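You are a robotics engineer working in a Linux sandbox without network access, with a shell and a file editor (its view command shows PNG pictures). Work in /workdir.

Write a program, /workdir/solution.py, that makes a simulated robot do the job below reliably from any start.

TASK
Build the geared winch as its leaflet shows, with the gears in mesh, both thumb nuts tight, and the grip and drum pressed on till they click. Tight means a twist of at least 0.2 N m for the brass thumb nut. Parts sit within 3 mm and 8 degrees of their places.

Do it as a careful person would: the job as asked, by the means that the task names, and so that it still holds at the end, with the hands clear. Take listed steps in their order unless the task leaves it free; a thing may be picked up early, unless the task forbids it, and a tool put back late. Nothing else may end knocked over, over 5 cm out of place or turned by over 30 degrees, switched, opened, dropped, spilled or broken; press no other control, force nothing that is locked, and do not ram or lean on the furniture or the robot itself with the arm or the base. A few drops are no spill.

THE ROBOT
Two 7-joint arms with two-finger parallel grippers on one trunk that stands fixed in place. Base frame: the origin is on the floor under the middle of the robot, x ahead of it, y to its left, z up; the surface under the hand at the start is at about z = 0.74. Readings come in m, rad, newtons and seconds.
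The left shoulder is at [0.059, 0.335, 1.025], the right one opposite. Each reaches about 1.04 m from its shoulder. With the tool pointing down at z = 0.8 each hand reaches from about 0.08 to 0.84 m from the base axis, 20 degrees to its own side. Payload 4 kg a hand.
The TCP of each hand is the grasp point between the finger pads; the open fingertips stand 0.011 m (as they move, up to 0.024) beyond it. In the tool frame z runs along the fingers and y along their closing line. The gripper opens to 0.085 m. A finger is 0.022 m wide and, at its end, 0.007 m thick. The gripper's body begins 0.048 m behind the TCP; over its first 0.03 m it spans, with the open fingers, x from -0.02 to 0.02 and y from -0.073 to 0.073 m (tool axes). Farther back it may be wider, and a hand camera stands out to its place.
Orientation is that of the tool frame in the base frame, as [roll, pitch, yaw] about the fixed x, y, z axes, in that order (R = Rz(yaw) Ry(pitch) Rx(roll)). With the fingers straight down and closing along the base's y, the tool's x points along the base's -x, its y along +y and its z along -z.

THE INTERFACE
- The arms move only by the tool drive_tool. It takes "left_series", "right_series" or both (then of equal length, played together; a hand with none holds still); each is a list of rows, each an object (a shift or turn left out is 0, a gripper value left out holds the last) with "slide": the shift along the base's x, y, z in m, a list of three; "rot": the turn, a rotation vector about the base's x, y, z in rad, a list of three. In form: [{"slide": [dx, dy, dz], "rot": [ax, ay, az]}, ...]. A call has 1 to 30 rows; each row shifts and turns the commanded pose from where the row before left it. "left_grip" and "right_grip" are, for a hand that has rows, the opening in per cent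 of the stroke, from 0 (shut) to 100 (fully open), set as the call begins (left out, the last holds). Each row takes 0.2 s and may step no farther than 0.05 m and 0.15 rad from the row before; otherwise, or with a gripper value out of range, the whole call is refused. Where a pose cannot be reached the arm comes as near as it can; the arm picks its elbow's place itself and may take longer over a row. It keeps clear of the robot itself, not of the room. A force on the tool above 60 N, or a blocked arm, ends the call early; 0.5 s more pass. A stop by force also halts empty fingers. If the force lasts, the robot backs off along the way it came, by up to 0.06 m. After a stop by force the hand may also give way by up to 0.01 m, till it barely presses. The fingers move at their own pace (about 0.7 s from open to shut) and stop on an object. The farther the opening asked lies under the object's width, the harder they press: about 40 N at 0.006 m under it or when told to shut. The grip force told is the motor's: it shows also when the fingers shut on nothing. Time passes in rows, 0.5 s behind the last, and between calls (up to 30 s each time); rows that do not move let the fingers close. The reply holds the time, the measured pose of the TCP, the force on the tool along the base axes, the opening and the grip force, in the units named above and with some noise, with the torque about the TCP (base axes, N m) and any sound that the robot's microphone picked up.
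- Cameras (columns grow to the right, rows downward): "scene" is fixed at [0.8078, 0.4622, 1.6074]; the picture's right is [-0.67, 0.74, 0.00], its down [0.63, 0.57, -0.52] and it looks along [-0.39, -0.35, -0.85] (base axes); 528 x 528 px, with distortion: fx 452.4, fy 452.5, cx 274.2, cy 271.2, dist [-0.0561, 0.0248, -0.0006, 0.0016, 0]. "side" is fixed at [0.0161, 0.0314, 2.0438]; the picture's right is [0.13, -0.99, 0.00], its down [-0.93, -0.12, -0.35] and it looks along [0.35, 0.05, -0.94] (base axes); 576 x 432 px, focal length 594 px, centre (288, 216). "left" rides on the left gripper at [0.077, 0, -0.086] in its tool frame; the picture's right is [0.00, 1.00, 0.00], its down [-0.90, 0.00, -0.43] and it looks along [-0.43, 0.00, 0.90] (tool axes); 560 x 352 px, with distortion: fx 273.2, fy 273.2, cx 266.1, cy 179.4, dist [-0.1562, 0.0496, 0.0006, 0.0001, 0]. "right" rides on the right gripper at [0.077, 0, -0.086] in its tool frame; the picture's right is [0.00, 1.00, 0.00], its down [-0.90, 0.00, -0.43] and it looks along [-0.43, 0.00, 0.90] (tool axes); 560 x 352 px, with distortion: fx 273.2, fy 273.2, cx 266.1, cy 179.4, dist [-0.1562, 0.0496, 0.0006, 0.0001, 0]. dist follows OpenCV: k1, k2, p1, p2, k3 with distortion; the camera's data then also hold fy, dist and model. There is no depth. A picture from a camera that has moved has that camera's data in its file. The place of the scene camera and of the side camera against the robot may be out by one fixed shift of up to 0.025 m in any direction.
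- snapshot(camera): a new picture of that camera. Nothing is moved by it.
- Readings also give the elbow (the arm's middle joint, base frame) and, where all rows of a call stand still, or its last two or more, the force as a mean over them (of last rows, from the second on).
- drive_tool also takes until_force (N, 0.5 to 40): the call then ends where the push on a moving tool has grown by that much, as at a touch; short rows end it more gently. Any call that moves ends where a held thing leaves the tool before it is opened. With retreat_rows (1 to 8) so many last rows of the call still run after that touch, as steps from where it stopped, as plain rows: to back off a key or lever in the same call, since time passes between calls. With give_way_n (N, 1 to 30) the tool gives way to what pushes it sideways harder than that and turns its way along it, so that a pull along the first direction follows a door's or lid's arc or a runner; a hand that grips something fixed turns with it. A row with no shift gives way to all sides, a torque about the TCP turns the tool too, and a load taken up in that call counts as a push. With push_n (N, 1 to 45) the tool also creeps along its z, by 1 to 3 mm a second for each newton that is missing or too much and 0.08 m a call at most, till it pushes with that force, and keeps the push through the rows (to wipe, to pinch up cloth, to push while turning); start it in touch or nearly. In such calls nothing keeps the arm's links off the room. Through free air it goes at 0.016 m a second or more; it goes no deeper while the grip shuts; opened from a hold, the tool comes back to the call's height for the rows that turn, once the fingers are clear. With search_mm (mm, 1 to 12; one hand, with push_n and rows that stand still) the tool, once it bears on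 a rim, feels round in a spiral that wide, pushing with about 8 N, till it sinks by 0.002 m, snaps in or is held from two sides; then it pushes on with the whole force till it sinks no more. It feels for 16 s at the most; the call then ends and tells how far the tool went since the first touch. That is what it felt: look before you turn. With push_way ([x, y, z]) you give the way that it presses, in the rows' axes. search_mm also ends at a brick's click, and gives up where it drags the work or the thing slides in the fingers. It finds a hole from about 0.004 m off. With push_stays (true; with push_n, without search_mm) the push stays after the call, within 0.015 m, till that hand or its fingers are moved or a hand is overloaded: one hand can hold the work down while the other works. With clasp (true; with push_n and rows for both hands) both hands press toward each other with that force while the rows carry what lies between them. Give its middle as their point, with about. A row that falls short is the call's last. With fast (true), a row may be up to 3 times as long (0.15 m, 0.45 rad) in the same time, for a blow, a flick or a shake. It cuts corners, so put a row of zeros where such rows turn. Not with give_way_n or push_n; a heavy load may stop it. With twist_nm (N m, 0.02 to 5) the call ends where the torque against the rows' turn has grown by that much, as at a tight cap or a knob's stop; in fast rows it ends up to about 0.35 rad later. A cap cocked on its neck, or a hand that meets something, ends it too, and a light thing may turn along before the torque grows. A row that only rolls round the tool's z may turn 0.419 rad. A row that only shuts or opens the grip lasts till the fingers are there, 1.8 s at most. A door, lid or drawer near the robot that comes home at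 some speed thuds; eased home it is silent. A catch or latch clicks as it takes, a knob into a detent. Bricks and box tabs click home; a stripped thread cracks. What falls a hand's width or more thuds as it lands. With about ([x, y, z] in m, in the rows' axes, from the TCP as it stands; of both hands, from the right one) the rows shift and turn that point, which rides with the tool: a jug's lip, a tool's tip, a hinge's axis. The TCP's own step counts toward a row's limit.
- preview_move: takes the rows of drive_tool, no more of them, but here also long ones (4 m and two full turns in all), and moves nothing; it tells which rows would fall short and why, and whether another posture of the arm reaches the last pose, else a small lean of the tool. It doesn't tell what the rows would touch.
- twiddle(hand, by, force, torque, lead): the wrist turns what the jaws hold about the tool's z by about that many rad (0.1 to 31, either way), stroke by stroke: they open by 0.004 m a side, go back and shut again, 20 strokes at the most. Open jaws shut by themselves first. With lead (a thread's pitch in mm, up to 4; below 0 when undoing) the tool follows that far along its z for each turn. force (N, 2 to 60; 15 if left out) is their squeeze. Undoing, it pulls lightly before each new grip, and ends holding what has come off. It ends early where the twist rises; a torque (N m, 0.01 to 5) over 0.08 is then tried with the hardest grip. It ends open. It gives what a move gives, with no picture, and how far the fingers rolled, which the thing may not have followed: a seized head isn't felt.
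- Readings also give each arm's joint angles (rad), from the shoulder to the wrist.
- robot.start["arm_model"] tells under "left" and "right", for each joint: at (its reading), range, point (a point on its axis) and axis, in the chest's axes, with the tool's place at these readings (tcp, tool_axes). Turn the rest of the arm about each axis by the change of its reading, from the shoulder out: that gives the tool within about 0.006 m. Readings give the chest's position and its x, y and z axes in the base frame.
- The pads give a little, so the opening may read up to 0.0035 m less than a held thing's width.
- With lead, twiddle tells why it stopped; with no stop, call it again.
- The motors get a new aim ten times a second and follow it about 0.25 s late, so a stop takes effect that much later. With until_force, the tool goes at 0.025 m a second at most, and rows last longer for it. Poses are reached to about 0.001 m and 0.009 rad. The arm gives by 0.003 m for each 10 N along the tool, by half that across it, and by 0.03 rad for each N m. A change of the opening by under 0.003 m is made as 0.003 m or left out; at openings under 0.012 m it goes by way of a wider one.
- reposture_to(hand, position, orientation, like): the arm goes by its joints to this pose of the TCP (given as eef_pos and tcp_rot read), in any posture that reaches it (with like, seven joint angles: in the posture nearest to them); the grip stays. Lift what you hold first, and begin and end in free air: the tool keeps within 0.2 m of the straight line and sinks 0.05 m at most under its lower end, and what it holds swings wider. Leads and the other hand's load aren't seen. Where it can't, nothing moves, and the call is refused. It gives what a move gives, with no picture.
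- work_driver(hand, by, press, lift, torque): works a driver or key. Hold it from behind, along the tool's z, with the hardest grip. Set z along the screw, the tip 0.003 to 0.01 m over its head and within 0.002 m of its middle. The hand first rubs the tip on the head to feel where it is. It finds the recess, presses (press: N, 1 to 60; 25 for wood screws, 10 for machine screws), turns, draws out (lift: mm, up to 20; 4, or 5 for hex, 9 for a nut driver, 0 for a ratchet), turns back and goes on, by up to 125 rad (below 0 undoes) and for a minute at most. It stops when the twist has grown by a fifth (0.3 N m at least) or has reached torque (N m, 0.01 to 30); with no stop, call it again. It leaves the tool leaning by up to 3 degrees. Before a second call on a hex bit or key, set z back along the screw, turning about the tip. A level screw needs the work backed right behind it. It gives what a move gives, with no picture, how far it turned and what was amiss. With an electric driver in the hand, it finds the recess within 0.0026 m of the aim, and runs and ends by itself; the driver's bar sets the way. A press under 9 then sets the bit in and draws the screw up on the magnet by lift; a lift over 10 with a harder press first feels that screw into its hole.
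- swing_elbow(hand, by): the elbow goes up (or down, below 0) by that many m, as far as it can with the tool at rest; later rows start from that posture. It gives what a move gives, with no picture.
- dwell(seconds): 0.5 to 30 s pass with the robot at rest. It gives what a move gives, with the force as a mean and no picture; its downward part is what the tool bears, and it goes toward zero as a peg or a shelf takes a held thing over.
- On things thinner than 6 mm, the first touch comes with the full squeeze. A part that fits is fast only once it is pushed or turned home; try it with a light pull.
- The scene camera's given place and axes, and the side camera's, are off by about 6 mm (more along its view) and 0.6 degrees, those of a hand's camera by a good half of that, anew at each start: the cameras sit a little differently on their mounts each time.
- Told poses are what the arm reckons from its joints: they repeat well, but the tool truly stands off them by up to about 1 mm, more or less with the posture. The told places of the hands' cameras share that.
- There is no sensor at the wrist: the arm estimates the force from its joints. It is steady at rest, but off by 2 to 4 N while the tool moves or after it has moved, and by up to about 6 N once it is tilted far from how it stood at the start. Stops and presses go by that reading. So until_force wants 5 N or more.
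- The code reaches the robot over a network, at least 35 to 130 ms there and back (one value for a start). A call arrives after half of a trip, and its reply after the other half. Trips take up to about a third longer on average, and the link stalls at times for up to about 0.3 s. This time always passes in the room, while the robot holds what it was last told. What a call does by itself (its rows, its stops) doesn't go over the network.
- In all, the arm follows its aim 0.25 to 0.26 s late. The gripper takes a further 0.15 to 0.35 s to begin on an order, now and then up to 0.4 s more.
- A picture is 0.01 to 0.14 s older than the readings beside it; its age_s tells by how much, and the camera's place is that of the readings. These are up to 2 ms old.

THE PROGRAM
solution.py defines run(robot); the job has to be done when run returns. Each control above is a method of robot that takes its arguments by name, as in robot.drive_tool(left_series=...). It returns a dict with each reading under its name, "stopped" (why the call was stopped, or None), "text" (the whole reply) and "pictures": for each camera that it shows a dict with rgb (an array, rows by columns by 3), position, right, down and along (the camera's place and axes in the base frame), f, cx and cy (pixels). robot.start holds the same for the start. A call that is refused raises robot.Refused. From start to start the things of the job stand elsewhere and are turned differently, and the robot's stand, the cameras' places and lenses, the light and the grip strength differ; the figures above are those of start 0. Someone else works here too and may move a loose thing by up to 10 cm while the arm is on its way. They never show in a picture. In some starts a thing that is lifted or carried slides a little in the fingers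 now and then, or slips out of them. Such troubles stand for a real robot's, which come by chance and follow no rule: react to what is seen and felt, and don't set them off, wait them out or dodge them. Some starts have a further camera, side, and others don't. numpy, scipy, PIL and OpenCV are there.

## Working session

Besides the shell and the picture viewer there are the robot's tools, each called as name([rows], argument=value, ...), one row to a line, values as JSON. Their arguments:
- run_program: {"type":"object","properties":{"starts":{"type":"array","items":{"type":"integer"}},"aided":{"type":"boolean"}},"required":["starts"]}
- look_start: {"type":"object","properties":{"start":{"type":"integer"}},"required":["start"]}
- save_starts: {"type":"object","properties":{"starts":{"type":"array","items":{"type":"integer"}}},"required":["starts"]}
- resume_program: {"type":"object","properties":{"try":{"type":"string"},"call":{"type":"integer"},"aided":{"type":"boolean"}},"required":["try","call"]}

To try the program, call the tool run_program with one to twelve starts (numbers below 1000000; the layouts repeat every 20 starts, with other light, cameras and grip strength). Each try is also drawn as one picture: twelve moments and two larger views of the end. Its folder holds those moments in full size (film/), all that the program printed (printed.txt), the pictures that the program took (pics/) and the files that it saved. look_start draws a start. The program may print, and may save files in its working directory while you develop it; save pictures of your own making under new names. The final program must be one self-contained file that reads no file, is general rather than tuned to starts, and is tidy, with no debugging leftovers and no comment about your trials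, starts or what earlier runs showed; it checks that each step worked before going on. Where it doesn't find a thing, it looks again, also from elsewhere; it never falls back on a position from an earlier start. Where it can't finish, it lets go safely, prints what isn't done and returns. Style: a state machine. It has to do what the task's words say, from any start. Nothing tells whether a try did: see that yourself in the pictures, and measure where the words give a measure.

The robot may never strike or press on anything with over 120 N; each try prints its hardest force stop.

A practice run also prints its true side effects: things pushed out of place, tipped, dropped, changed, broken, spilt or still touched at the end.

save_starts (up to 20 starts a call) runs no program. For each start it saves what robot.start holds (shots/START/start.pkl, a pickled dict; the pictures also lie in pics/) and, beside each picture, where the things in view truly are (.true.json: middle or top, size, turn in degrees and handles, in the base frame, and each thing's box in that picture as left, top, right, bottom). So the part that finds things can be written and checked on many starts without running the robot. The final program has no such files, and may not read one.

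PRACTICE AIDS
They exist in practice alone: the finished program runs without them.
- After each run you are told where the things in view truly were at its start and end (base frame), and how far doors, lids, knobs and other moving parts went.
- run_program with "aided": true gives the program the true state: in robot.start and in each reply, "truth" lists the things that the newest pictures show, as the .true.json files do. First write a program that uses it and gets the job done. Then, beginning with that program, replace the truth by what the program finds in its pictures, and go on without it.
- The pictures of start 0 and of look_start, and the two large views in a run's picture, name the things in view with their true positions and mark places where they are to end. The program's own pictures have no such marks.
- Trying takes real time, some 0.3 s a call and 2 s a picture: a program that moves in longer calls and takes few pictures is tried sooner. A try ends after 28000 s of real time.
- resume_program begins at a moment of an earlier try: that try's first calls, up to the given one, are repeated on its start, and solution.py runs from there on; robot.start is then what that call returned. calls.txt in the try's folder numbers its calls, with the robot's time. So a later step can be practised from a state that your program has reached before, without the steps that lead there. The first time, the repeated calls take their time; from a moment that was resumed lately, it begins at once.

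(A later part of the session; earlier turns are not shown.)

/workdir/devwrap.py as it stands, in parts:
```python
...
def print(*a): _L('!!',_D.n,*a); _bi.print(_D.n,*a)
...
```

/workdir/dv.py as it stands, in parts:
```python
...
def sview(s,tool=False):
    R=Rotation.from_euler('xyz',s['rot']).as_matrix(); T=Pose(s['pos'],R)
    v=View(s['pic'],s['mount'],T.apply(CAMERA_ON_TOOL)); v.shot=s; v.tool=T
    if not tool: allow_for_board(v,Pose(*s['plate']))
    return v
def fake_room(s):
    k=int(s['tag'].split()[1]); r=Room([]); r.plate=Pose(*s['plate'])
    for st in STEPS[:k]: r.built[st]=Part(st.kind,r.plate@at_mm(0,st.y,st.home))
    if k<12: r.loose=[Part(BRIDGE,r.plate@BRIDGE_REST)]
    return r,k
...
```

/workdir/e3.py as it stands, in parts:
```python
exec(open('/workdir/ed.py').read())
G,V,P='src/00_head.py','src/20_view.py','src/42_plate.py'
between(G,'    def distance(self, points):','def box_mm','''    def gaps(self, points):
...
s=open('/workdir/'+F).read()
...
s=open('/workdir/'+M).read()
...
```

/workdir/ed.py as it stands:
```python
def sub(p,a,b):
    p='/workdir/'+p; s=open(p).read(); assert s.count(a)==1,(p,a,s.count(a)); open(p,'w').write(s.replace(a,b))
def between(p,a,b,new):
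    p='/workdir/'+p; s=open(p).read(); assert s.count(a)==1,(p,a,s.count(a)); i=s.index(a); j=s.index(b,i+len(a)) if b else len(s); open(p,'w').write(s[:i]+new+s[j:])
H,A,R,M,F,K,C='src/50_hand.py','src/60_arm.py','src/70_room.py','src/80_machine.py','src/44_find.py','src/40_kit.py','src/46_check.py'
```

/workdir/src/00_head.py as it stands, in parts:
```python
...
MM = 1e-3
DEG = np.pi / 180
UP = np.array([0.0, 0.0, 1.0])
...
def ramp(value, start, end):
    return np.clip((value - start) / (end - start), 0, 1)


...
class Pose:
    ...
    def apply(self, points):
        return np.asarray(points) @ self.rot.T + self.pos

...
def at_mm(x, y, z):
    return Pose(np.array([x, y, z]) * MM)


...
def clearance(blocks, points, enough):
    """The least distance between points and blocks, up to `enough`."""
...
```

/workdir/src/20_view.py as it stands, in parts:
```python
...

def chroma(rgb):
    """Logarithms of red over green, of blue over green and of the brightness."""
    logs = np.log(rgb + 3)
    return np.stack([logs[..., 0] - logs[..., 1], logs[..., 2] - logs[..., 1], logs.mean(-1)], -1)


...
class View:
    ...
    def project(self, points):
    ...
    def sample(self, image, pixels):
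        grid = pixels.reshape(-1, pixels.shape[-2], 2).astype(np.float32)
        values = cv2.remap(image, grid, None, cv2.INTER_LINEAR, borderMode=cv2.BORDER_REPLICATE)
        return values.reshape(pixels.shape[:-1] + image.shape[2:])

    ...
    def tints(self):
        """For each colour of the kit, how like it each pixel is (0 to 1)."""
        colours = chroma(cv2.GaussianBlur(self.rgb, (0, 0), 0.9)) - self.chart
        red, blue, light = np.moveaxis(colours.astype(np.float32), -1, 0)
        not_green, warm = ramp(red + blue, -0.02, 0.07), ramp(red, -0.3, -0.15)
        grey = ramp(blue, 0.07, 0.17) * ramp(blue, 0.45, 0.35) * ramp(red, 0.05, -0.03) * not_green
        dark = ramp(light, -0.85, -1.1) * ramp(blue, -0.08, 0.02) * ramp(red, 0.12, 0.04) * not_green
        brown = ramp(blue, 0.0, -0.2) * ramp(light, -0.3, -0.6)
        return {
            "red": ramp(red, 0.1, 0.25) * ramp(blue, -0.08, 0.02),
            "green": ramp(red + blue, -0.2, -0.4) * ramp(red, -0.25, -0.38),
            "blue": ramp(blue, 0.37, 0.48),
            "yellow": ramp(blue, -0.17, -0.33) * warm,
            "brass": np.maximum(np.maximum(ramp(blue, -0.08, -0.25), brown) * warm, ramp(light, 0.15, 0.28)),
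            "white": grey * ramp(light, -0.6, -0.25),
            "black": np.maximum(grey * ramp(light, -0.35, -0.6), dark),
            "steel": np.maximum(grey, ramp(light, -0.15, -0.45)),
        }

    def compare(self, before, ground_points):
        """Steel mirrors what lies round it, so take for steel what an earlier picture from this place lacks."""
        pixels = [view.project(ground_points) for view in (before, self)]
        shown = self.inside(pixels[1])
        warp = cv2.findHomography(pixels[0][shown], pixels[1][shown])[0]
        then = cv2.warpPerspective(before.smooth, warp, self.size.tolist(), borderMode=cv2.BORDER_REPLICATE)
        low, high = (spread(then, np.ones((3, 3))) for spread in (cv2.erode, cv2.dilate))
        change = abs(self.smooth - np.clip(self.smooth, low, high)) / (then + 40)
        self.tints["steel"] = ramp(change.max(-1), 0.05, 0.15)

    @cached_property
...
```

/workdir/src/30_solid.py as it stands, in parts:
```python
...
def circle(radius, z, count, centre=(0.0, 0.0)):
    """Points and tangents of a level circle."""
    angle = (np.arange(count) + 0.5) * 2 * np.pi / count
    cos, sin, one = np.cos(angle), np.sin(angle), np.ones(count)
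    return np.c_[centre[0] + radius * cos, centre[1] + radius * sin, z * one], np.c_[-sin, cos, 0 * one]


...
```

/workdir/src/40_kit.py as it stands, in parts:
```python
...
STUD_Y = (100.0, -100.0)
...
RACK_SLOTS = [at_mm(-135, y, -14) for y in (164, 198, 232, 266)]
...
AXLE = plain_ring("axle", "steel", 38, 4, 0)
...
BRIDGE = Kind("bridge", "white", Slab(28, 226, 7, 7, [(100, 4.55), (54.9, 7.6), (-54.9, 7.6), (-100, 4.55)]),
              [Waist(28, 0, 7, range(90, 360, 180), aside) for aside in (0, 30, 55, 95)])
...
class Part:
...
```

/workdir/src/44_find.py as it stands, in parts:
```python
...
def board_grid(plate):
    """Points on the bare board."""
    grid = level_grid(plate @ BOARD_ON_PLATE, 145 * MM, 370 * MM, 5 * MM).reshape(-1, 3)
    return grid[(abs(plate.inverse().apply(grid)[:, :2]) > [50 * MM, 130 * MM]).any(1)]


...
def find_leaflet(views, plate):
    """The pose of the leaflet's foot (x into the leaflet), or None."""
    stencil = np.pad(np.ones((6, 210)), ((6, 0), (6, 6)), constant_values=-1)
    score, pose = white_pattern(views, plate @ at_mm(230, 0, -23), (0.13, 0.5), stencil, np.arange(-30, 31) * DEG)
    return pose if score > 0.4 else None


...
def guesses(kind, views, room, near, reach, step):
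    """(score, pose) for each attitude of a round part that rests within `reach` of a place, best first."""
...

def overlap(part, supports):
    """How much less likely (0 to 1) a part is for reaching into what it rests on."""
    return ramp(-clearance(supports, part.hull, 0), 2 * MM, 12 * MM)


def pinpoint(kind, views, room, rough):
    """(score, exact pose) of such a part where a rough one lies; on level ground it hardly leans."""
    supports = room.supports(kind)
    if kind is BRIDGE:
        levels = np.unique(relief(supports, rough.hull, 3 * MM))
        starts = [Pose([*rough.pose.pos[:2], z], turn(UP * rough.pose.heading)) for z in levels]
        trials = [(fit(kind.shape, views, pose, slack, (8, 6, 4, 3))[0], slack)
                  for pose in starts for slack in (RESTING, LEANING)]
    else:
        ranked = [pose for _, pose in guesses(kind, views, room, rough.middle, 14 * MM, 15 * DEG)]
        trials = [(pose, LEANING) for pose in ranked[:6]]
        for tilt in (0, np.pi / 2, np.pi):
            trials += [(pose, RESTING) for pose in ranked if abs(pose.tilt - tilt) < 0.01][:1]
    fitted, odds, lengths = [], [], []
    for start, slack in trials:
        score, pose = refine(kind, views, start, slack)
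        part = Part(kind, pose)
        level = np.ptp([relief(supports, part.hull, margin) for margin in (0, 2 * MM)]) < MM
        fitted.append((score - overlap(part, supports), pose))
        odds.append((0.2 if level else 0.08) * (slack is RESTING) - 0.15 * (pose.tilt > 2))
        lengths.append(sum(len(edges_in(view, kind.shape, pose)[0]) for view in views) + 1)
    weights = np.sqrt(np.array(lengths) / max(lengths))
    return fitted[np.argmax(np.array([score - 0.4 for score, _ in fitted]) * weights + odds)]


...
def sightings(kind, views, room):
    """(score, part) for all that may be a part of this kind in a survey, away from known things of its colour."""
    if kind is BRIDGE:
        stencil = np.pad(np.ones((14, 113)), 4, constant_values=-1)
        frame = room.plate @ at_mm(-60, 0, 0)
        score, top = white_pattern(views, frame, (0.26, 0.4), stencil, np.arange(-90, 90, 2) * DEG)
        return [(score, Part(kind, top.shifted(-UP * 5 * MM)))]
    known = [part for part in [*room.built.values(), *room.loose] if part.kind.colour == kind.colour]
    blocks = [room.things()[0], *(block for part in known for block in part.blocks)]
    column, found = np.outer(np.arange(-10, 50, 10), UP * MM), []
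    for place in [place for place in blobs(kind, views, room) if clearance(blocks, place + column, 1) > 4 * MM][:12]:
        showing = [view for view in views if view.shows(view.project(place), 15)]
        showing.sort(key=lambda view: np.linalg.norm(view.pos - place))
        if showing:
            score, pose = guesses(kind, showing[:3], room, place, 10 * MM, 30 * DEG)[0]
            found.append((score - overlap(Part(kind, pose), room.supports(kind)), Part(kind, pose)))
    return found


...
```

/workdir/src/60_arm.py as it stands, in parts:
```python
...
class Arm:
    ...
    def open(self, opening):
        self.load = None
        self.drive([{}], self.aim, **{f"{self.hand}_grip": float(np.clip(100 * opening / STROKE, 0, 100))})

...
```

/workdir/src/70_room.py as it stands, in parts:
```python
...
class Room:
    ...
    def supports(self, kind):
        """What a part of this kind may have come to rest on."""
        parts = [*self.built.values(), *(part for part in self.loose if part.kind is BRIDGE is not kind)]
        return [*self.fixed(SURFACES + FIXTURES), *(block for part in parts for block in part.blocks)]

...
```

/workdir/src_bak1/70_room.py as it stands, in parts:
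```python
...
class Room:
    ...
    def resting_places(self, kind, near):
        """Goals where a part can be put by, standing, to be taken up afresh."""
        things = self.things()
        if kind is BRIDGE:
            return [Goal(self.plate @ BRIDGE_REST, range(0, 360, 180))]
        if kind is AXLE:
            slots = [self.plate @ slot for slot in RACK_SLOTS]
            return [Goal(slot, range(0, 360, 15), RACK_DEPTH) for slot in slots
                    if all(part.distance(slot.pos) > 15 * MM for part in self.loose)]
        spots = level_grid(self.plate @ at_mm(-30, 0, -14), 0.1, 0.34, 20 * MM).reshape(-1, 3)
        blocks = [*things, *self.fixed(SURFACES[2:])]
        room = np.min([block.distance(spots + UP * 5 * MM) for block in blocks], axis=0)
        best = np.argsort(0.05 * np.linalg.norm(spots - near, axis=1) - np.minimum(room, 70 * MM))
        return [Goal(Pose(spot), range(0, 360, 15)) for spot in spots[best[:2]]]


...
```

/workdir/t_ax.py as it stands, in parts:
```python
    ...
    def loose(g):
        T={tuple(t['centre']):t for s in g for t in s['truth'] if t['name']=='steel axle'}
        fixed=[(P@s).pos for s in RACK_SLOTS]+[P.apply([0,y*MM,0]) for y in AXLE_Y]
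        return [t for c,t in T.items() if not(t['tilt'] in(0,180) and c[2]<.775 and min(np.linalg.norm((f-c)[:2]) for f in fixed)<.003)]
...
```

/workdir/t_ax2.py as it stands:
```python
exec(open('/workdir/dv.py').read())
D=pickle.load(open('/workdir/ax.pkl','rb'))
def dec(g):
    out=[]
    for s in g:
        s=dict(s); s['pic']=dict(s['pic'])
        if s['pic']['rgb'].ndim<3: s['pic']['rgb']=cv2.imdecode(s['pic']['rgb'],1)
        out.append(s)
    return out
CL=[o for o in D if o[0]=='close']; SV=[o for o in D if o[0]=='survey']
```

View /workdir/v/a.png

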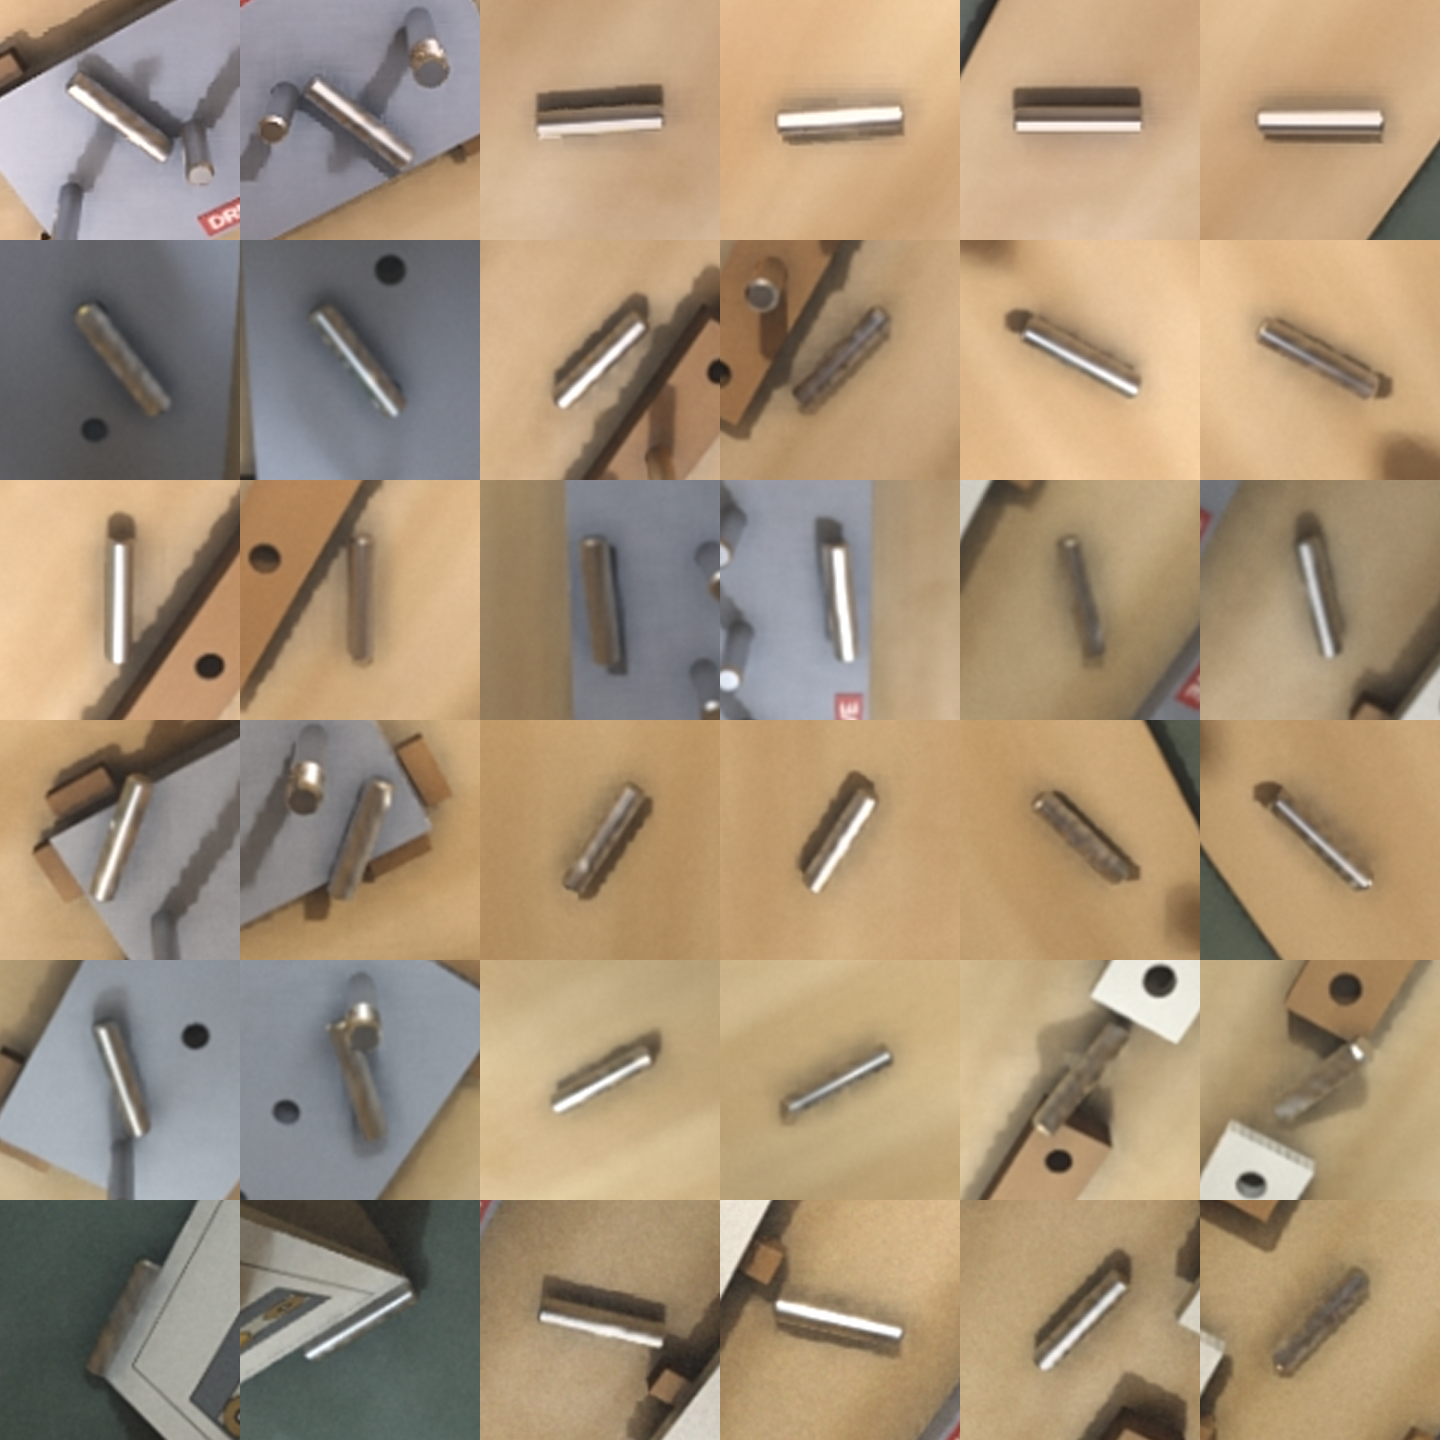

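View /workdir/v/b.png

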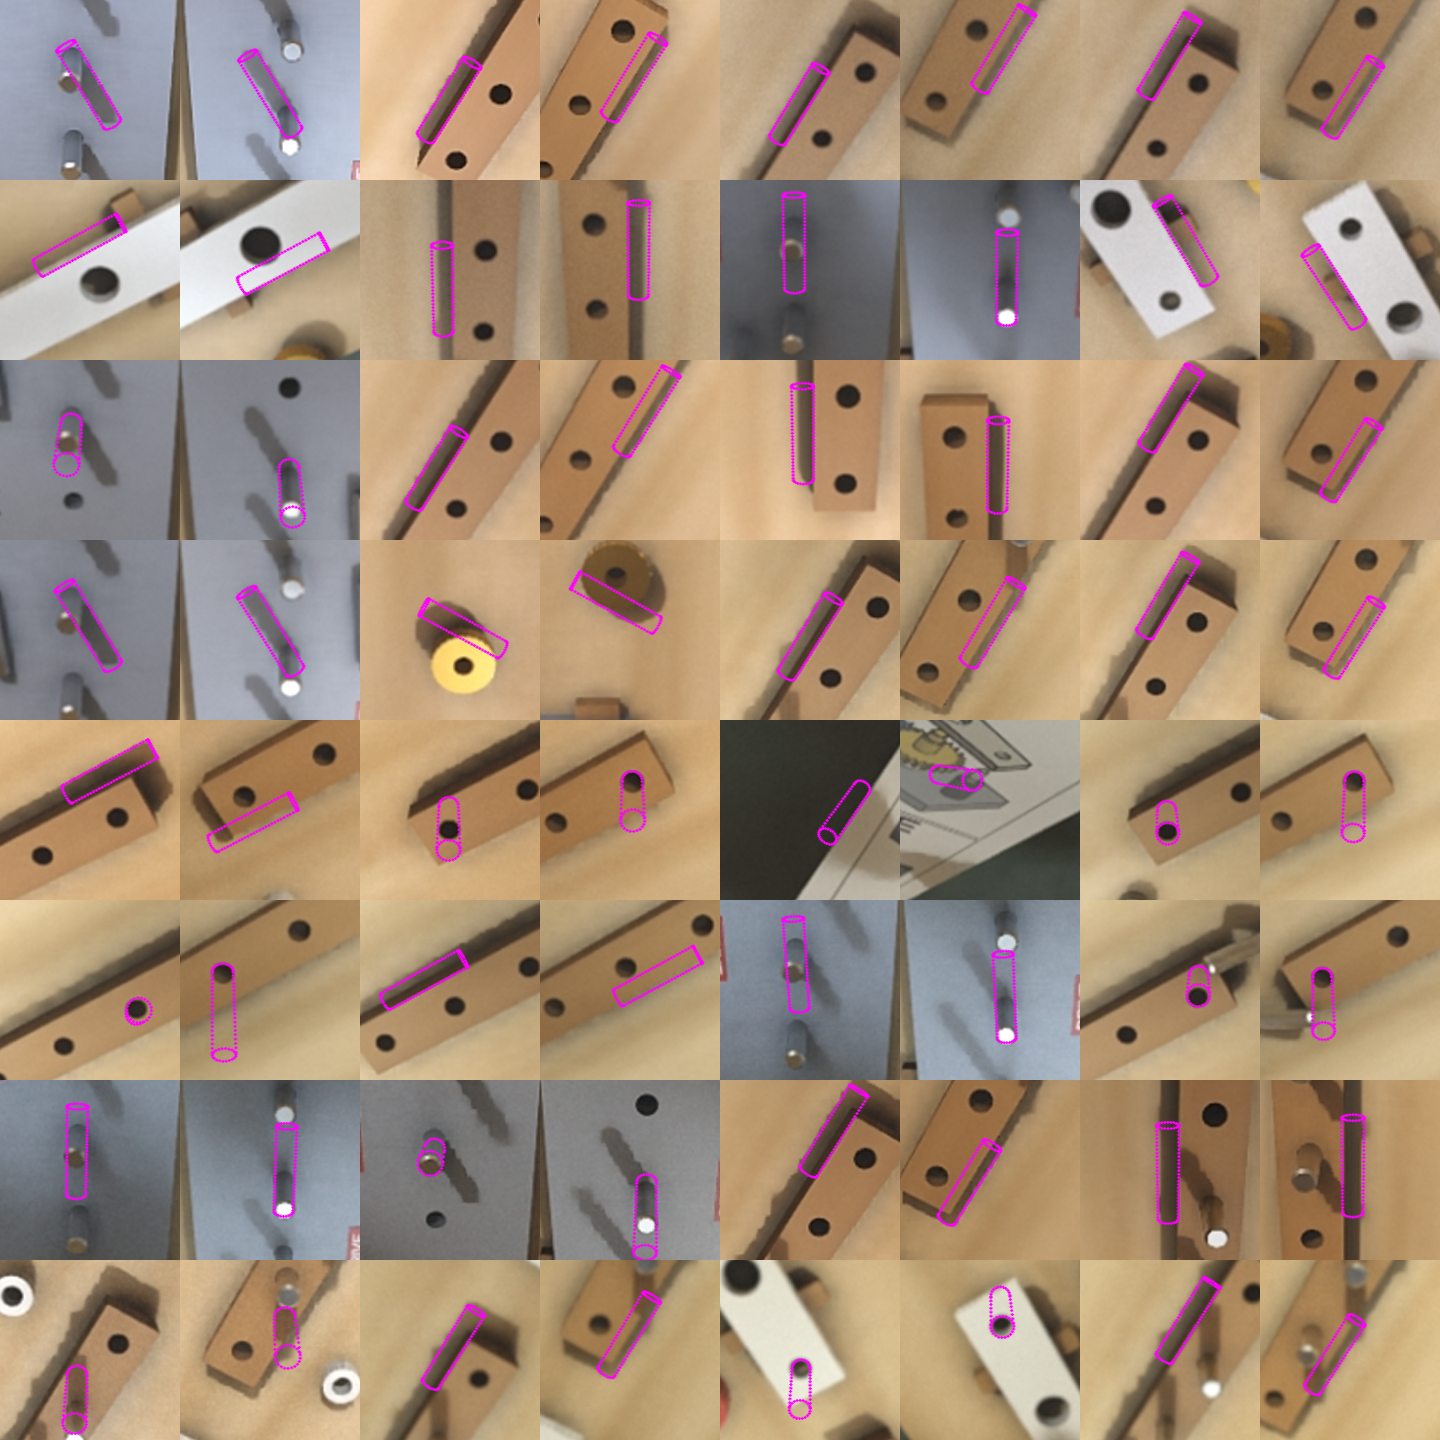

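```bash
cd /workdir && cp -r src src_bak3 && cat > /tmp/e.py <<'EOF'
from ed import *
V='src/20_view.py'
sub(V,'''        brown = ramp(blue, 0.0, -0.2) * ramp(light, -0.3, -0.6)
''','''        brown = ramp(blue, 0.0, -0.2) * ramp(light, -0.3, -0.6)
        sheen = cv2.morphologyEx(np.log(self.smooth[..., 2] + 10), cv2.MORPH_TOPHAT, np.ones((15, 15)))
''')
sub(V,'''            "steel": np.maximum(grey, ramp(light, -0.15, -0.45)),
''','''            "glint": ramp(sheen, 0.15, 0.45),
            "steel": np.maximum(ramp(sheen, 0.15, 0.45), 0.4 * ramp(light, -0.15, -0.45)),
''')
sub(F,'''def overlap(part, supports):
    """How much less likely (0 to 1) a part is for reaching into what it rests on."""
    return ramp(-clearance(supports, part.hull, 0), 2 * MM, 12 * MM)
''','''def glint(view, pose):
    """How clearly (0 to 1) an axle glints: on its upper end where it stands, else all along its side."""
    heights = np.linspace(3 * MM, 35 * MM, 9) if pose.tilt > 30 * DEG else [AXLE.shape.height]
    rings = pose.apply([circle(3.5 * MM if len(heights) > 1 else MM, z, 16)[0] for z in heights])
    return np.percentile(view.sample(view.tints["glint"], view.project(rings)).max(1), 30)


def doubt(part, views, supports):
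    """How much less likely a part is for reaching into what it rests on, or for being steel that does not glint."""
    dullness = 1 - max(glint(view, part.pose) for view in views) if part.kind is AXLE else 0
    return ramp(-clearance(supports, part.hull, 0), 2 * MM, 12 * MM) + 0.4 * dullness
''')
sub(F,'score - overlap(part, supports)','score - doubt(part, views, supports)')
sub(F,'''            score, pose = guesses(kind, showing[:3], room, place, 10 * MM, 30 * DEG)[0]
            found.append((score - overlap(Part(kind, pose), room.supports(kind)), Part(kind, pose)))
''','''            ranked = guesses(kind, showing[:3], room, place, 10 * MM, 30 * DEG)
            found.append(max(((score - doubt(Part(kind, pose), showing, room.supports(kind)), Part(kind, pose))
                              for score, pose in ranked), key=lambda pair: pair[0]))
''')
EOF
PYTHONPATH=. python /tmp/e.py; cat > t_ax3.py <<'EOF'
exec(open('/workdir/t_ax2.py').read())
seen=set();T=[];Fa=[]
for i,(_,run,g,aim,L) in enumerate(CL):
    key=(run,tuple(np.round(L[0]['centre'],2)) if L else tuple(np.round(aim[:2]*40)))
    if key in seen: continue
    seen.add(key)
    V=[sview(s) for s in dec(g[:4])]; room,k=fake_room(g[0]); c=np.array(L[0]['centre']) if L else aim
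    for vs in [V[:2],V][:len(V)//2]:
        sc,p=pinpoint(AXLE,vs,room,Part(AXLE,Pose(c-UP*.019+[.003,-.002,0])))
        gl=max(glint(v,p) for v in vs)
        if L:
            e=(Part(AXLE,p).middle-c)*1e3; al=e@p.axis; la=np.linalg.norm(e-al*p.axis)
            T.append(sc)
            if la>1.8 or abs(al)>3 or sc<.45 or gl<.8 or abs(p.tilt/DEG-min(L[0]['tilt'],180-L[0]['tilt']))>8: print(i,len(vs),'%.2f gl %.2f al %.1f lat %.1f'%(sc,gl,al,la),round(p.tilt/DEG),L[0]['tilt'])
        else:
            Fa.append(sc)
            if sc>.25: print('   false',i,len(vs),'%.2f gl %.2f'%(sc,gl),round(p.tilt/DEG))
print(np.percentile(T,[0,10,50]),np.percentile(Fa,[50,90,100]))
EOF
time python t_ax3.py
```

```text
0 2 0.12 gl 0.00 al 0.0 lat 19.4 0 0
7 2 0.61 gl 0.63 al -0.0 lat 0.9 0 180
12 4 0.37 gl 1.00 al 0.0 lat 0.4 0 0
13 2 0.41 gl 1.00 al 0.0 lat 0.8 0 0
13 4 0.33 gl 1.00 al -0.0 lat 0.6 0 0
   false 16 2 0.32 gl 0.51 90
   false 16 4 0.39 gl 1.00 62
   false 19 2 0.26 gl 1.00 0
22 4 0.58 gl 1.00 al -0.1 lat 1.8 90 90
23 2 0.64 gl 1.00 al -0.0 lat 1.9 0 0
   false 26 2 0.39 gl 1.00 0
   false 26 4 0.36 gl 0.82 0
   false 29 2 0.26 gl 0.28 86
   false 30 2 0.44 gl 0.99 2
   false 30 4 0.28 gl 0.65 0
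   false 31 2 0.39 gl 1.00 41
33 2 0.44 gl 1.00 al -1.0 lat 0.9 0 0
34 2 0.41 gl 1.00 al -6.3 lat 9.4 33 0
   false 35 2 0.27 gl 1.00 30
37 4 0.44 gl 1.00 al -0.1 lat 2.2 90 90
38 2 0.55 gl 1.00 al -0.0 lat 9.1 0 0
38 4 0.55 gl 1.00 al 0.0 lat 8.5 0 0
42 2 0.60 gl 1.00 al -0.0 lat 14.8 0 0
48 2 0.58 gl 1.00 al 0.4 lat 2.8 90 90
48 4 0.52 gl 1.00 al 0.1 lat 2.8 90 90
49 4 0.60 gl 1.00 al -0.1 lat 2.6 90 90
   false 53 2 0.28 gl 0.64 34
55 2 0.29 gl 0.81 al -10.5 lat 6.3 90 65
   false 56 2 0.57 gl 0.91 6
   false 57 2 0.35 gl 1.00 90
   false 58 2 0.31 gl 0.82 0
   false 58 4 0.26 gl 1.00 16
61 2 0.38 gl 1.00 al -1.2 lat 0.5 90 90
62 2 0.52 gl 0.32 al -4.3 lat 8.1 30 0
   false 63 2 0.39 gl 1.00 2
   false 63 4 0.43 gl 0.90 0
   false 65 2 0.40 gl 0.67 0
   false 65 4 0.27 gl 0.72 0
   false 66 2 0.44 gl 0.92 90
   false 66 4 0.38 gl 0.96 90
67 2 0.84 gl 1.00 al 0.2 lat 2.7 90 90
67 4 0.63 gl 1.00 al 0.3 lat 3.4 90 90
71 2 0.17 gl 0.00 al -17.4 lat 15.0 90 0
   false 72 2 0.40 gl 0.82 80
   false 72 4 0.28 gl 0.75 90
   false 73 2 0.40 gl 1.00 16
   false 73 4 0.28 gl 1.00 0
   false 75 2 0.53 gl 1.00 29
76 4 0.41 gl 1.00 al -0.0 lat 0.4 0 0
77 4 0.50 gl 1.00 al 0.5 lat 1.9 90 90
   false 78 2 0.44 gl 1.00 44
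   false 79 2 0.45 gl 1.00 42
   false 80 2 0.36 gl 1.00 47
   false 83 2 0.28 gl 1.00 0
   false 84 2 0.55 gl 1.00 29
   false 85 2 0.29 gl 1.00 0
88 2 0.72 gl 1.00 al -3.9 lat 7.9 29 0
[0.124 0.413 0.559] [0.202 0.412 0.57 ]
real	2m14.216s
user	2m14.004s
sys	0m0.332s
```

```bash
cd /workdir && cat > /tmp/e.py <<'EOF'
from ed import *
V='src/20_view.py'
sub(V,'''            "glint": ramp(sheen, 0.15, 0.45),
            "steel": np.maximum(ramp(sheen, 0.15, 0.45), 0.4 * ramp(light, -0.15, -0.45)),
''','''            "steel": GW * ramp(sheen, 0.15, 0.45),
''')
sub(V,'''        self.tints["steel"] = ramp(change.max(-1), 0.05, 0.15)
''','''        self.tints["steel"] *= ramp(change.max(-1), 0.05, 0.15)

    def dull(self, points):
        """Take the glints of a known thing, given by points on it, out of the picture."""
        outline = cv2.convexHull(np.round(self.project(points)).astype(np.int32))
        cv2.fillConvexPoly(self.tints["steel"], outline, 0)
''')
sub(V,'''def chroma(rgb):''','''GW=3
def chroma(rgb):''')
sub(F,'''view.sample(view.tints["glint"], view.project(rings)).max(1), 30)''','''view.sample(view.tints["steel"], view.project(rings)).max(1), 30) / GW''')
sub(F,'''def glint(view, pose):''','''def dull_pins(views, room):
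    """The studs, and the axles that stand in the plate or the rack, are no lost axle."""
    tops = [(room.plate @ at_mm(0, y, 48)).pos for y in STUD_Y]
    tops += [part.pose.apply(UP * AXLE.shape.height) for part in [*room.built.values(), *filter(room.is_racked, room.loose)]]
    for view, top in product(views, tops):
        view.dull(top + np.concatenate([circle(5.5 * MM, z, 12)[0] for z in (-12 * MM, 0)]))


def glint(view, pose):''')
sub(F,'''    supports = room.supports(kind)
    if kind is BRIDGE:
        levels''','''    supports = room.supports(kind)
    if kind is AXLE:
        dull_pins(views, room)
    if kind is BRIDGE:
        levels''')
sub(F,'''    known = [part for part in [*room.built.values(), *room.loose] if part.kind.colour == kind.colour]''','''    if kind is AXLE:
        dull_pins(views, room)
    known = [part for part in [*room.built.values(), *room.loose] if part.kind.colour == kind.colour]''')
EOF
PYTHONPATH=. python /tmp/e.py; cat >> t_ax2.py <<'EOF'
def ax_room(g):
    room,k=fake_room(g[0]); T=[np.array(t['centre']) for s in g for t in s['truth'] if t['name']=='steel axle']
    for sl in RACK_SLOTS:
        p=Part(AXLE,room.plate@sl)
        if any(np.linalg.norm(c-p.middle)<.004 for c in T): room.loose.append(p)
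    return room
EOF
sed -i 's/room,k=fake_room(g\[0\])/room=ax_room(g)/' t_ax3.py
cat > t_ax4.py <<'EOF'
exec(open('/workdir/t_ax2.py').read())
R=[]
for i,(_,run,g,ref,L) in enumerate(SV):
    V=[sview(s) for s in dec(g)]; B=[sview(s) for s in dec(ref)]; room=ax_room(g)
    for v in V:
        b=min(B,key=lambda b:np.linalg.norm(b.pos-v.pos)); v.compare(b,board_grid(room.plate))
    room.leaflet=find_leaflet(V,room.plate)
    S=sorted(sightings(AXLE,V,room),key=lambda x:-x[0])
    d=[min([np.linalg.norm((p.middle-t['centre'])[:2]) for t in L]+[9]) for s,p in S]
    tr=max([s for (s,p),e in zip(S,d) if e<.012]+[-1]); fa=max([s for (s,p),e in zip(S,d) if e>=.012]+[-1])
    R.append((tr,fa))
    if tr<.35 or fa>tr-.1: print(i,run,[(t['tilt'],round(t['centre'][2],3)) for t in L],' '.join('%.2f/%.0f/t%.0f'%(s,e*1e3,p.pose.tilt/DEG) for (s,p),e in zip(S[:4],d)))
print(np.percentile(R,[10,50,90],axis=0).T)
EOF
(time python t_ax3.py) > /tmp/o1 2>&1 & python t_ax4.py; wait; cat /tmp/o1
```

```text
0 016_start60 [(0, 0.768)] 0.67/147/t30 0.40/159/t90 0.30/10/t30 0.04/89/t90
1 016_start60 [(0, 0.768)] 0.71/77/t30 0.51/335/t90 0.35/332/t30 0.30/389/t30
2 016_start60 [(90, 0.767)] 0.75/165/t30 0.70/175/t90 0.52/188/t60 0.49/1/t90
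3 016_start60 [(0, 0.768)] 0.75/398/t90 0.74/328/t30 0.60/341/t90 0.57/358/t90
4 016_start61 [(90, 0.767)] 0.53/175/t30 0.44/186/t90 0.19/210/t30 0.13/21/t30
5 016_start61 [(0, 0.782)] 0.59/195/t30 0.46/1/t0 0.36/13/t30 0.29/158/t90
6 016_start61 [(0, 0.782)] 0.69/183/t30 0.65/231/t90 0.64/195/t90 0.50/237/t90
8 016_start62 [(0, 0.768), (90, 0.753)] 0.61/1/t90 0.59/71/t30 0.56/54/t90 0.52/36/t60
10 016_start62 [(90, 0.767)] 0.73/180/t30 0.63/246/t90 0.56/224/t60 0.51/218/t60
11 016_start63 [(90, 0.753), (0, 0.782)] 0.68/129/t90 0.64/130/t90 0.40/1/t0 0.38/2/t90
12 016_start64 [(0, 0.782)] 0.67/141/t30 0.28/1/t0 0.22/260/t30 0.14/127/t30
13 016_start64 [(0, 0.768)] 0.79/28/t30 0.44/1/t0 0.36/57/t90 0.34/10/t30
14 016_start64 [(0, 0.768)] 0.79/133/t30 0.46/158/t30 0.36/202/t90 0.30/9/t30
15 016_start64 [(90, 0.767)] 0.79/166/t30 0.59/208/t90 0.52/4/t90 0.44/7/t90
16 016_start65 [(90, 0.767)] 0.26/7/t30 0.23/147/t30 0.23/7/t30 0.19/133/t30
17 016_start65 [(65, 0.76)] 0.48/18/t30 0.39/32/t60 0.23/10/t60 0.17/326/t30
18 016_start65 [(0, 0.784), (65, 0.76)] 1.00/457/t90 0.54/432/t30 0.49/170/t30 0.49/3/t90
19 016_start65 [(90, 0.744)] 0.59/439/t30 0.53/475/t90 0.52/504/t60 0.51/450/t60
20 016_start66 [(0, 0.768)] 0.48/1/t0 0.43/100/t0 0.40/102/t60 0.18/61/t0
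21 016_start66 [(0, 0.768)] 0.61/114/t30 0.57/120/t90 0.37/1/t0 0.12/121/t30
22 016_start67 [(0, 0.768)] 0.60/137/t30 0.43/145/t90 0.23/1/t0 0.22/0/t0
24 016_start68 [(0, 0.782)] 0.68/199/t30 0.52/202/t60 0.46/386/t30 0.17/1/t0
25 016_start68 [(0, 0.768)] 0.74/113/t30 0.71/114/t30 0.57/151/t90 0.49/1/t0
26 016_start68 [(0, 0.768)] 0.61/101/t30 0.51/119/t60 0.45/151/t60 0.40/1/t0
27 016_start69 [(0, 0.782)] 0.23/140/t60 0.17/3/t30 0.14/23/t30 -0.12/86/t60
28 016_start70 [(0, 0.782)] 0.30/0/t0 0.28/1/t0 0.23/127/t60 0.06/312/t60
29 016_start70 [(90, 0.753)] 0.48/41/t30 0.45/4/t60 0.45/4/t60 0.34/6/t60
30 016_start70 [(90, 0.767)] 0.49/165/t30 0.33/1/t90 0.13/175/t90 0.08/198/t60
31 016_start70 [(57, 0.762)] 0.67/372/t60 0.60/306/t30 0.56/3/t60 0.55/2/t60
32 016_start71 [(0, 0.768)] 0.53/1/t0 0.52/23/t30 0.38/10/t30 -0.01/51/t90
33 016_start71 [(90, 0.753)] 0.62/19/t30 0.55/107/t30 0.52/1/t90 0.50/1/t90
34 016_start71 [(0, 0.768)] 0.60/132/t30 0.39/151/t90 0.37/10/t30 0.36/165/t30
[[0.141 0.399 0.554]
 [0.302 0.606 0.772]]
7 2 0.59 gl 0.63 al -0.0 lat 0.9 0 180
   false 9 4 0.33 gl 1.00 33
12 4 0.40 gl 1.00 al 0.0 lat 0.4 0 0
13 4 0.37 gl 1.00 al -0.0 lat 0.6 0 0
   false 14 2 0.38 gl 1.00 14
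   false 14 4 0.37 gl 1.00 15
   false 15 2 0.46 gl 1.00 30
   false 15 4 0.43 gl 1.00 19
   false 16 2 0.56 gl 1.00 32
   false 16 4 0.55 gl 1.00 42
   false 18 2 0.41 gl 0.60 34
   false 18 4 0.26 gl 0.74 33
   false 20 2 0.65 gl 0.95 29
   false 20 4 0.43 gl 1.00 32
22 2 0.45 gl 0.85 al -6.3 lat 8.2 90 90
22 4 0.66 gl 1.00 al -1.3 lat 1.8 90 90
23 2 0.66 gl 1.00 al -0.0 lat 2.2 0 0
   false 27 2 0.46 gl 1.00 29
   false 27 4 0.27 gl 0.83 15
   false 28 2 0.63 gl 1.00 45
   false 28 4 0.41 gl 1.00 33
   false 29 2 0.57 gl 1.00 42
   false 29 4 0.45 gl 1.00 46
   false 31 2 0.51 gl 1.00 30
34 2 0.56 gl 1.00 al -6.3 lat 9.4 33 0
   false 35 2 0.27 gl 0.83 0
   false 35 4 0.39 gl 1.00 46
   false 36 2 0.36 gl 1.00 0
   false 36 4 0.47 gl 1.00 14
38 2 0.80 gl 0.99 al 1.1 lat 10.9 13 0
38 4 0.46 gl 0.99 al 1.1 lat 10.9 13 0
40 2 0.45 gl 1.00 al 18.7 lat 16.7 90 0
   false 41 2 0.59 gl 1.00 45
   false 41 4 0.44 gl 1.00 58
42 2 0.77 gl 1.00 al -0.0 lat 14.5 0 0
   false 43 2 0.42 gl 1.00 31
45 2 0.52 gl 0.99 al 1.8 lat 6.2 83 90
45 4 0.46 gl 0.99 al -0.3 lat 8.0 90 90
48 2 0.62 gl 1.00 al 0.3 lat 2.8 90 90
48 4 0.58 gl 1.00 al 0.1 lat 2.8 90 90
49 4 0.72 gl 1.00 al -0.1 lat 2.6 90 90
50 2 0.63 gl 1.00 al -1.2 lat 15.1 90 0
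   false 51 2 0.46 gl 1.00 14
   false 52 2 0.27 gl 1.00 31
   false 53 2 0.36 gl 0.62 34
   false 53 4 0.38 gl 1.00 37
   false 54 2 0.40 gl 1.00 45
   false 54 4 0.35 gl 1.00 34
55 2 0.55 gl 1.00 al 21.3 lat 11.4 17 65
   false 57 2 0.50 gl 1.00 90
   false 57 4 0.44 gl 1.00 90
61 2 0.60 gl 1.00 al -0.9 lat 7.3 90 90
   false 64 2 0.29 gl 0.85 0
   false 65 2 0.82 gl 1.00 46
   false 65 4 0.40 gl 0.68 90
   false 66 2 0.57 gl 0.92 90
   false 66 4 0.49 gl 0.96 90
68 2 0.69 gl 0.94 al 10.5 lat 16.5 90 0
71 2 0.41 gl 0.84 al 0.0 lat 7.7 0 0
71 4 0.38 gl 1.00 al 0.0 lat 0.7 0 0
   false 72 2 0.36 gl 0.68 90
   false 72 4 0.38 gl 0.75 90
   false 73 2 0.65 gl 0.96 27
   false 73 4 0.36 gl 1.00 0
   false 75 2 0.41 gl 1.00 43
   false 78 2 0.53 gl 1.00 63
   false 78 4 0.45 gl 1.00 43
   false 79 2 0.59 gl 1.00 42
   false 79 4 0.45 gl 1.00 58
   false 80 2 0.53 gl 1.00 30
   false 80 4 0.41 gl 1.00 46
   false 82 2 0.74 gl 1.00 31
   false 82 4 0.43 gl 0.98 34
   false 84 2 0.74 gl 1.00 29
   false 84 4 0.30 gl 1.00 0
   false 86 2 0.49 gl 1.00 13
   false 86 4 0.35 gl 1.00 34
   false 89 2 0.48 gl 1.00 32
   false 89 4 0.48 gl 1.00 14
[0.371 0.462 0.621] [0.394 0.576 0.824]

real	2m26.441s
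user	2m25.217s
sys	0m0.371s
```

```bash
cd /workdir && cat > /tmp/e.py <<'EOF'
from ed import *
V='src/20_view.py'
sub(V,'''        sheen = cv2.morphologyEx(np.log(self.smooth[..., 2] + 10), cv2.MORPH_TOPHAT, np.ones((15, 15)))
''','''        shine = np.log(self.smooth[..., 2] + 10)
        ground = cv2.morphologyEx(cv2.morphologyEx(shine, cv2.MORPH_CLOSE, np.ones((21, 21))), cv2.MORPH_OPEN, np.ones((17, 17)))
''')
sub(V,'''            "steel": GW * ramp(sheen, 0.15, 0.45),
''','''            "glint": ramp(shine - ground, 0.12, 0.35) * ramp(blue, 0.04, 0.14),
            "steel": GW * ramp(shine - ground, 0.12, 0.35) * ramp(blue, 0.04, 0.14),
''')
sub(V,'''        self.tints["steel"] *= ramp(change.max(-1), 0.05, 0.15)
''','''        self.tints["steel"] = ramp(change.max(-1), 0.05, 0.15)
        self.tints["glint"] *= self.tints["steel"]
''')
sub(V,'''        cv2.fillConvexPoly(self.tints["steel"], outline, 0)
''','''        cv2.fillConvexPoly(self.tints["steel"], outline, 0)
        cv2.fillConvexPoly(self.tints["glint"], outline, 0)
''')
sub(V,'GW=3','GW=2')
sub(F,'''view.sample(view.tints["steel"], view.project(rings)).max(1), 30) / GW''','''view.sample(view.tints["glint"], view.project(rings)).max(1), 30)''')
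EOF
PYTHONPATH=. python /tmp/e.py; (time python t_ax3.py) > /tmp/o1 2>&1 & python t_ax4.py; wait; cat /tmp/o1
```

```text
2 016_start60 [(90, 0.767)] 0.13/6/t90 0.13/7/t90 0.12/67/t90 0.01/176/t90
3 016_start60 [(0, 0.768)] 0.30/0/t0 0.03/134/t90 0.03/339/t90 0.01/341/t90
4 016_start61 [(90, 0.767)] 0.08/2/t90 -0.02/6/t90 -0.08/185/t90 -0.08/60/t0
10 016_start62 [(90, 0.767)] 0.20/8/t90 0.14/6/t90 0.05/191/t90 0.02/53/t90
15 016_start64 [(90, 0.767)] 0.08/227/t90 0.05/4/t90 0.02/96/t90 0.01/131/t90
16 016_start65 [(90, 0.767)] 0.05/6/t90 0.03/5/t90 -0.06/398/t30 -0.12/168/t90
17 016_start65 [(65, 0.76)] 0.13/22/t30 -0.08/516/t60 -0.09/52/t90 -0.09/50/t90
18 016_start65 [(0, 0.784), (65, 0.76)] 0.32/0/t0 0.07/121/t90 -0.07/85/t60 -0.10/457/t60
19 016_start65 [(90, 0.744)] 0.06/3/t90 0.02/525/t90 0.01/526/t90 0.01/11/t60
22 016_start67 [(0, 0.768)] 0.31/0/t0 -0.07/144/t90 -0.10/16/t30 -0.12/138/t30
23 016_start68 [(90, 0.753)] 0.25/8/t60 0.25/7/t90 -0.10/102/t90 -0.22/78/t90
24 016_start68 [(0, 0.782)] 0.20/0/t0 0.17/1/t0 0.05/208/t90 -0.03/24/t90
26 016_start68 [(0, 0.768)] 0.05/207/t90 -0.01/211/t90 -0.03/123/t90 -0.03/122/t90
30 016_start70 [(90, 0.767)] -0.02/5/t60 -0.03/2/t90 -0.04/226/t30 -0.05/221/t30
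31 016_start70 [(57, 0.762)] 0.06/3/t60 0.06/4/t60 0.05/3/t60 0.05/394/t90
33 016_start71 [(90, 0.753)] 0.27/13/t60 0.05/87/t90 0.01/86/t90 0.00/270/t90
[[ 0.008  0.375  0.596]
 [-0.065  0.052  0.161]]
2 2 0.39 gl 0.61 al 1.0 lat 2.8 90 90
2 4 0.41 gl 0.72 al -0.6 lat 1.3 90 90
7 2 0.47 gl 0.40 al -0.0 lat 0.9 0 180
11 2 0.38 gl 0.71 al -0.3 lat 0.6 90 90
11 4 0.42 gl 0.68 al -0.1 lat 0.6 90 90
12 4 0.39 gl 1.00 al 0.0 lat 0.4 0 0
13 4 0.35 gl 1.00 al -0.0 lat 0.6 0 0
23 2 0.64 gl 1.00 al -0.0 lat 1.9 0 0
32 4 0.43 gl 0.92 al 0.3 lat 0.9 90 90
34 2 0.48 gl 1.00 al -6.3 lat 9.4 33 0
37 4 0.43 gl 1.00 al -0.1 lat 2.2 90 90
45 2 0.44 gl 0.87 al -0.3 lat 1.1 90 90
45 4 0.40 gl 0.79 al -0.4 lat 1.3 90 90
47 2 0.60 gl 0.71 al 0.3 lat 1.1 91 90
47 4 0.46 gl 0.63 al 0.6 lat 0.0 90 90
48 2 0.14 gl 0.02 al 0.4 lat 2.8 90 90
48 4 0.25 gl 0.41 al 0.1 lat 2.8 90 90
49 4 0.60 gl 1.00 al -0.1 lat 2.6 90 90
50 2 0.27 gl 0.00 al 0.0 lat 0.8 0 0
55 2 0.15 gl 0.00 al -0.1 lat 0.1 64 65
61 2 0.24 gl 0.59 al -1.4 lat 0.3 90 90
69 2 0.53 gl 0.70 al -0.0 lat 0.4 0 0
   false 73 4 0.30 gl 0.75 0
76 4 0.42 gl 1.00 al -0.0 lat 0.4 0 0
77 4 0.49 gl 1.00 al 0.5 lat 1.9 90 90
91 2 0.77 gl 0.80 al 1.0 lat 0.6 90 90
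[0.139 0.389 0.52 ] [-0.026  0.128  0.295]

real	2m16.459s
user	2m15.303s
sys	0m0.300s
```

```bash
cd /workdir && sed -i 's/ramp(shine - ground, 0.12, 0.35) \* ramp(blue, 0.04, 0.14)/ramp(shine - ground, 0.04, 0.22) * ramp(blue, 0.03, 0.11)/' src/20_view.py && sed -i 's/+ 0.4 \* dullness/+ 0.3 * dullness - 0.08 * (part.kind is AXLE)/' src/44_find.py; (time python t_ax3.py) > /tmp/o1 2>&1 & python t_ax4.py; wait; cat /tmp/o1
```

```text
15 016_start64 [(90, 0.767)] 0.29/6/t60 0.26/227/t90 0.20/96/t90 0.19/131/t90
16 016_start65 [(90, 0.767)] 0.23/6/t90 0.21/5/t90 0.12/398/t30 0.06/168/t90
17 016_start65 [(65, 0.76)] 0.33/22/t30 0.16/516/t90 0.09/52/t90 0.09/50/t90
19 016_start65 [(90, 0.744)] 0.24/3/t90 0.20/525/t90 0.19/526/t90 0.19/11/t60
26 016_start68 [(0, 0.768)] 0.23/207/t90 0.17/211/t90 0.15/123/t90 0.15/122/t90
30 016_start70 [(90, 0.767)] 0.28/5/t60 0.27/2/t90 0.21/12/t60 0.14/226/t30
31 016_start70 [(57, 0.762)] 0.34/3/t60 0.33/4/t60 0.32/3/t60 0.23/394/t90
33 016_start71 [(90, 0.753)] 0.41/13/t60 0.23/87/t90 0.19/86/t90 0.18/270/t90
[[0.232 0.51  0.692]
 [0.115 0.232 0.359]]
   false 9 2 0.31 gl 0.00 90
13 4 0.43 gl 1.00 al -0.0 lat 0.6 0 0
   false 16 2 0.28 gl 0.05 90
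   false 18 2 0.26 gl 0.00 90
   false 20 2 0.32 gl 0.00 97
23 2 0.73 gl 1.00 al -0.0 lat 1.9 0 0
   false 27 2 0.31 gl 0.00 90
   false 28 2 0.30 gl 0.00 90
   false 29 2 0.25 gl 0.00 92
34 2 0.57 gl 1.00 al -6.3 lat 9.4 33 0
   false 36 2 0.27 gl 0.00 90
37 4 0.52 gl 1.00 al -0.1 lat 2.2 90 90
48 2 0.43 gl 0.36 al 0.4 lat 2.8 90 90
48 4 0.55 gl 0.90 al 0.1 lat 2.8 90 90
49 4 0.69 gl 1.00 al -0.1 lat 2.6 90 90
50 2 0.55 gl 0.33 al 0.0 lat 0.8 0 0
55 2 0.33 gl 0.00 al -0.1 lat 0.1 64 65
   false 56 2 0.34 gl 0.00 6
   false 57 2 0.33 gl 0.47 0
   false 57 4 0.35 gl 0.56 0
   false 63 2 0.32 gl 0.00 16
   false 64 2 0.33 gl 0.00 90
   false 65 2 0.26 gl 0.00 0
   false 72 2 0.27 gl 0.00 90
   false 73 2 0.38 gl 1.00 31
   false 73 4 0.49 gl 1.00 0
   false 75 2 0.29 gl 0.00 29
   false 79 2 0.27 gl 0.00 90
   false 82 2 0.33 gl 0.00 25
   false 84 2 0.35 gl 0.00 29
   false 86 2 0.35 gl 0.00 89
   false 89 2 0.41 gl 0.97 29
   false 89 4 0.32 gl 1.00 0
[0.335 0.527 0.64 ] [0.162 0.332 0.487]

real	2m5.509s
user	2m4.621s
sys	0m0.308s
```

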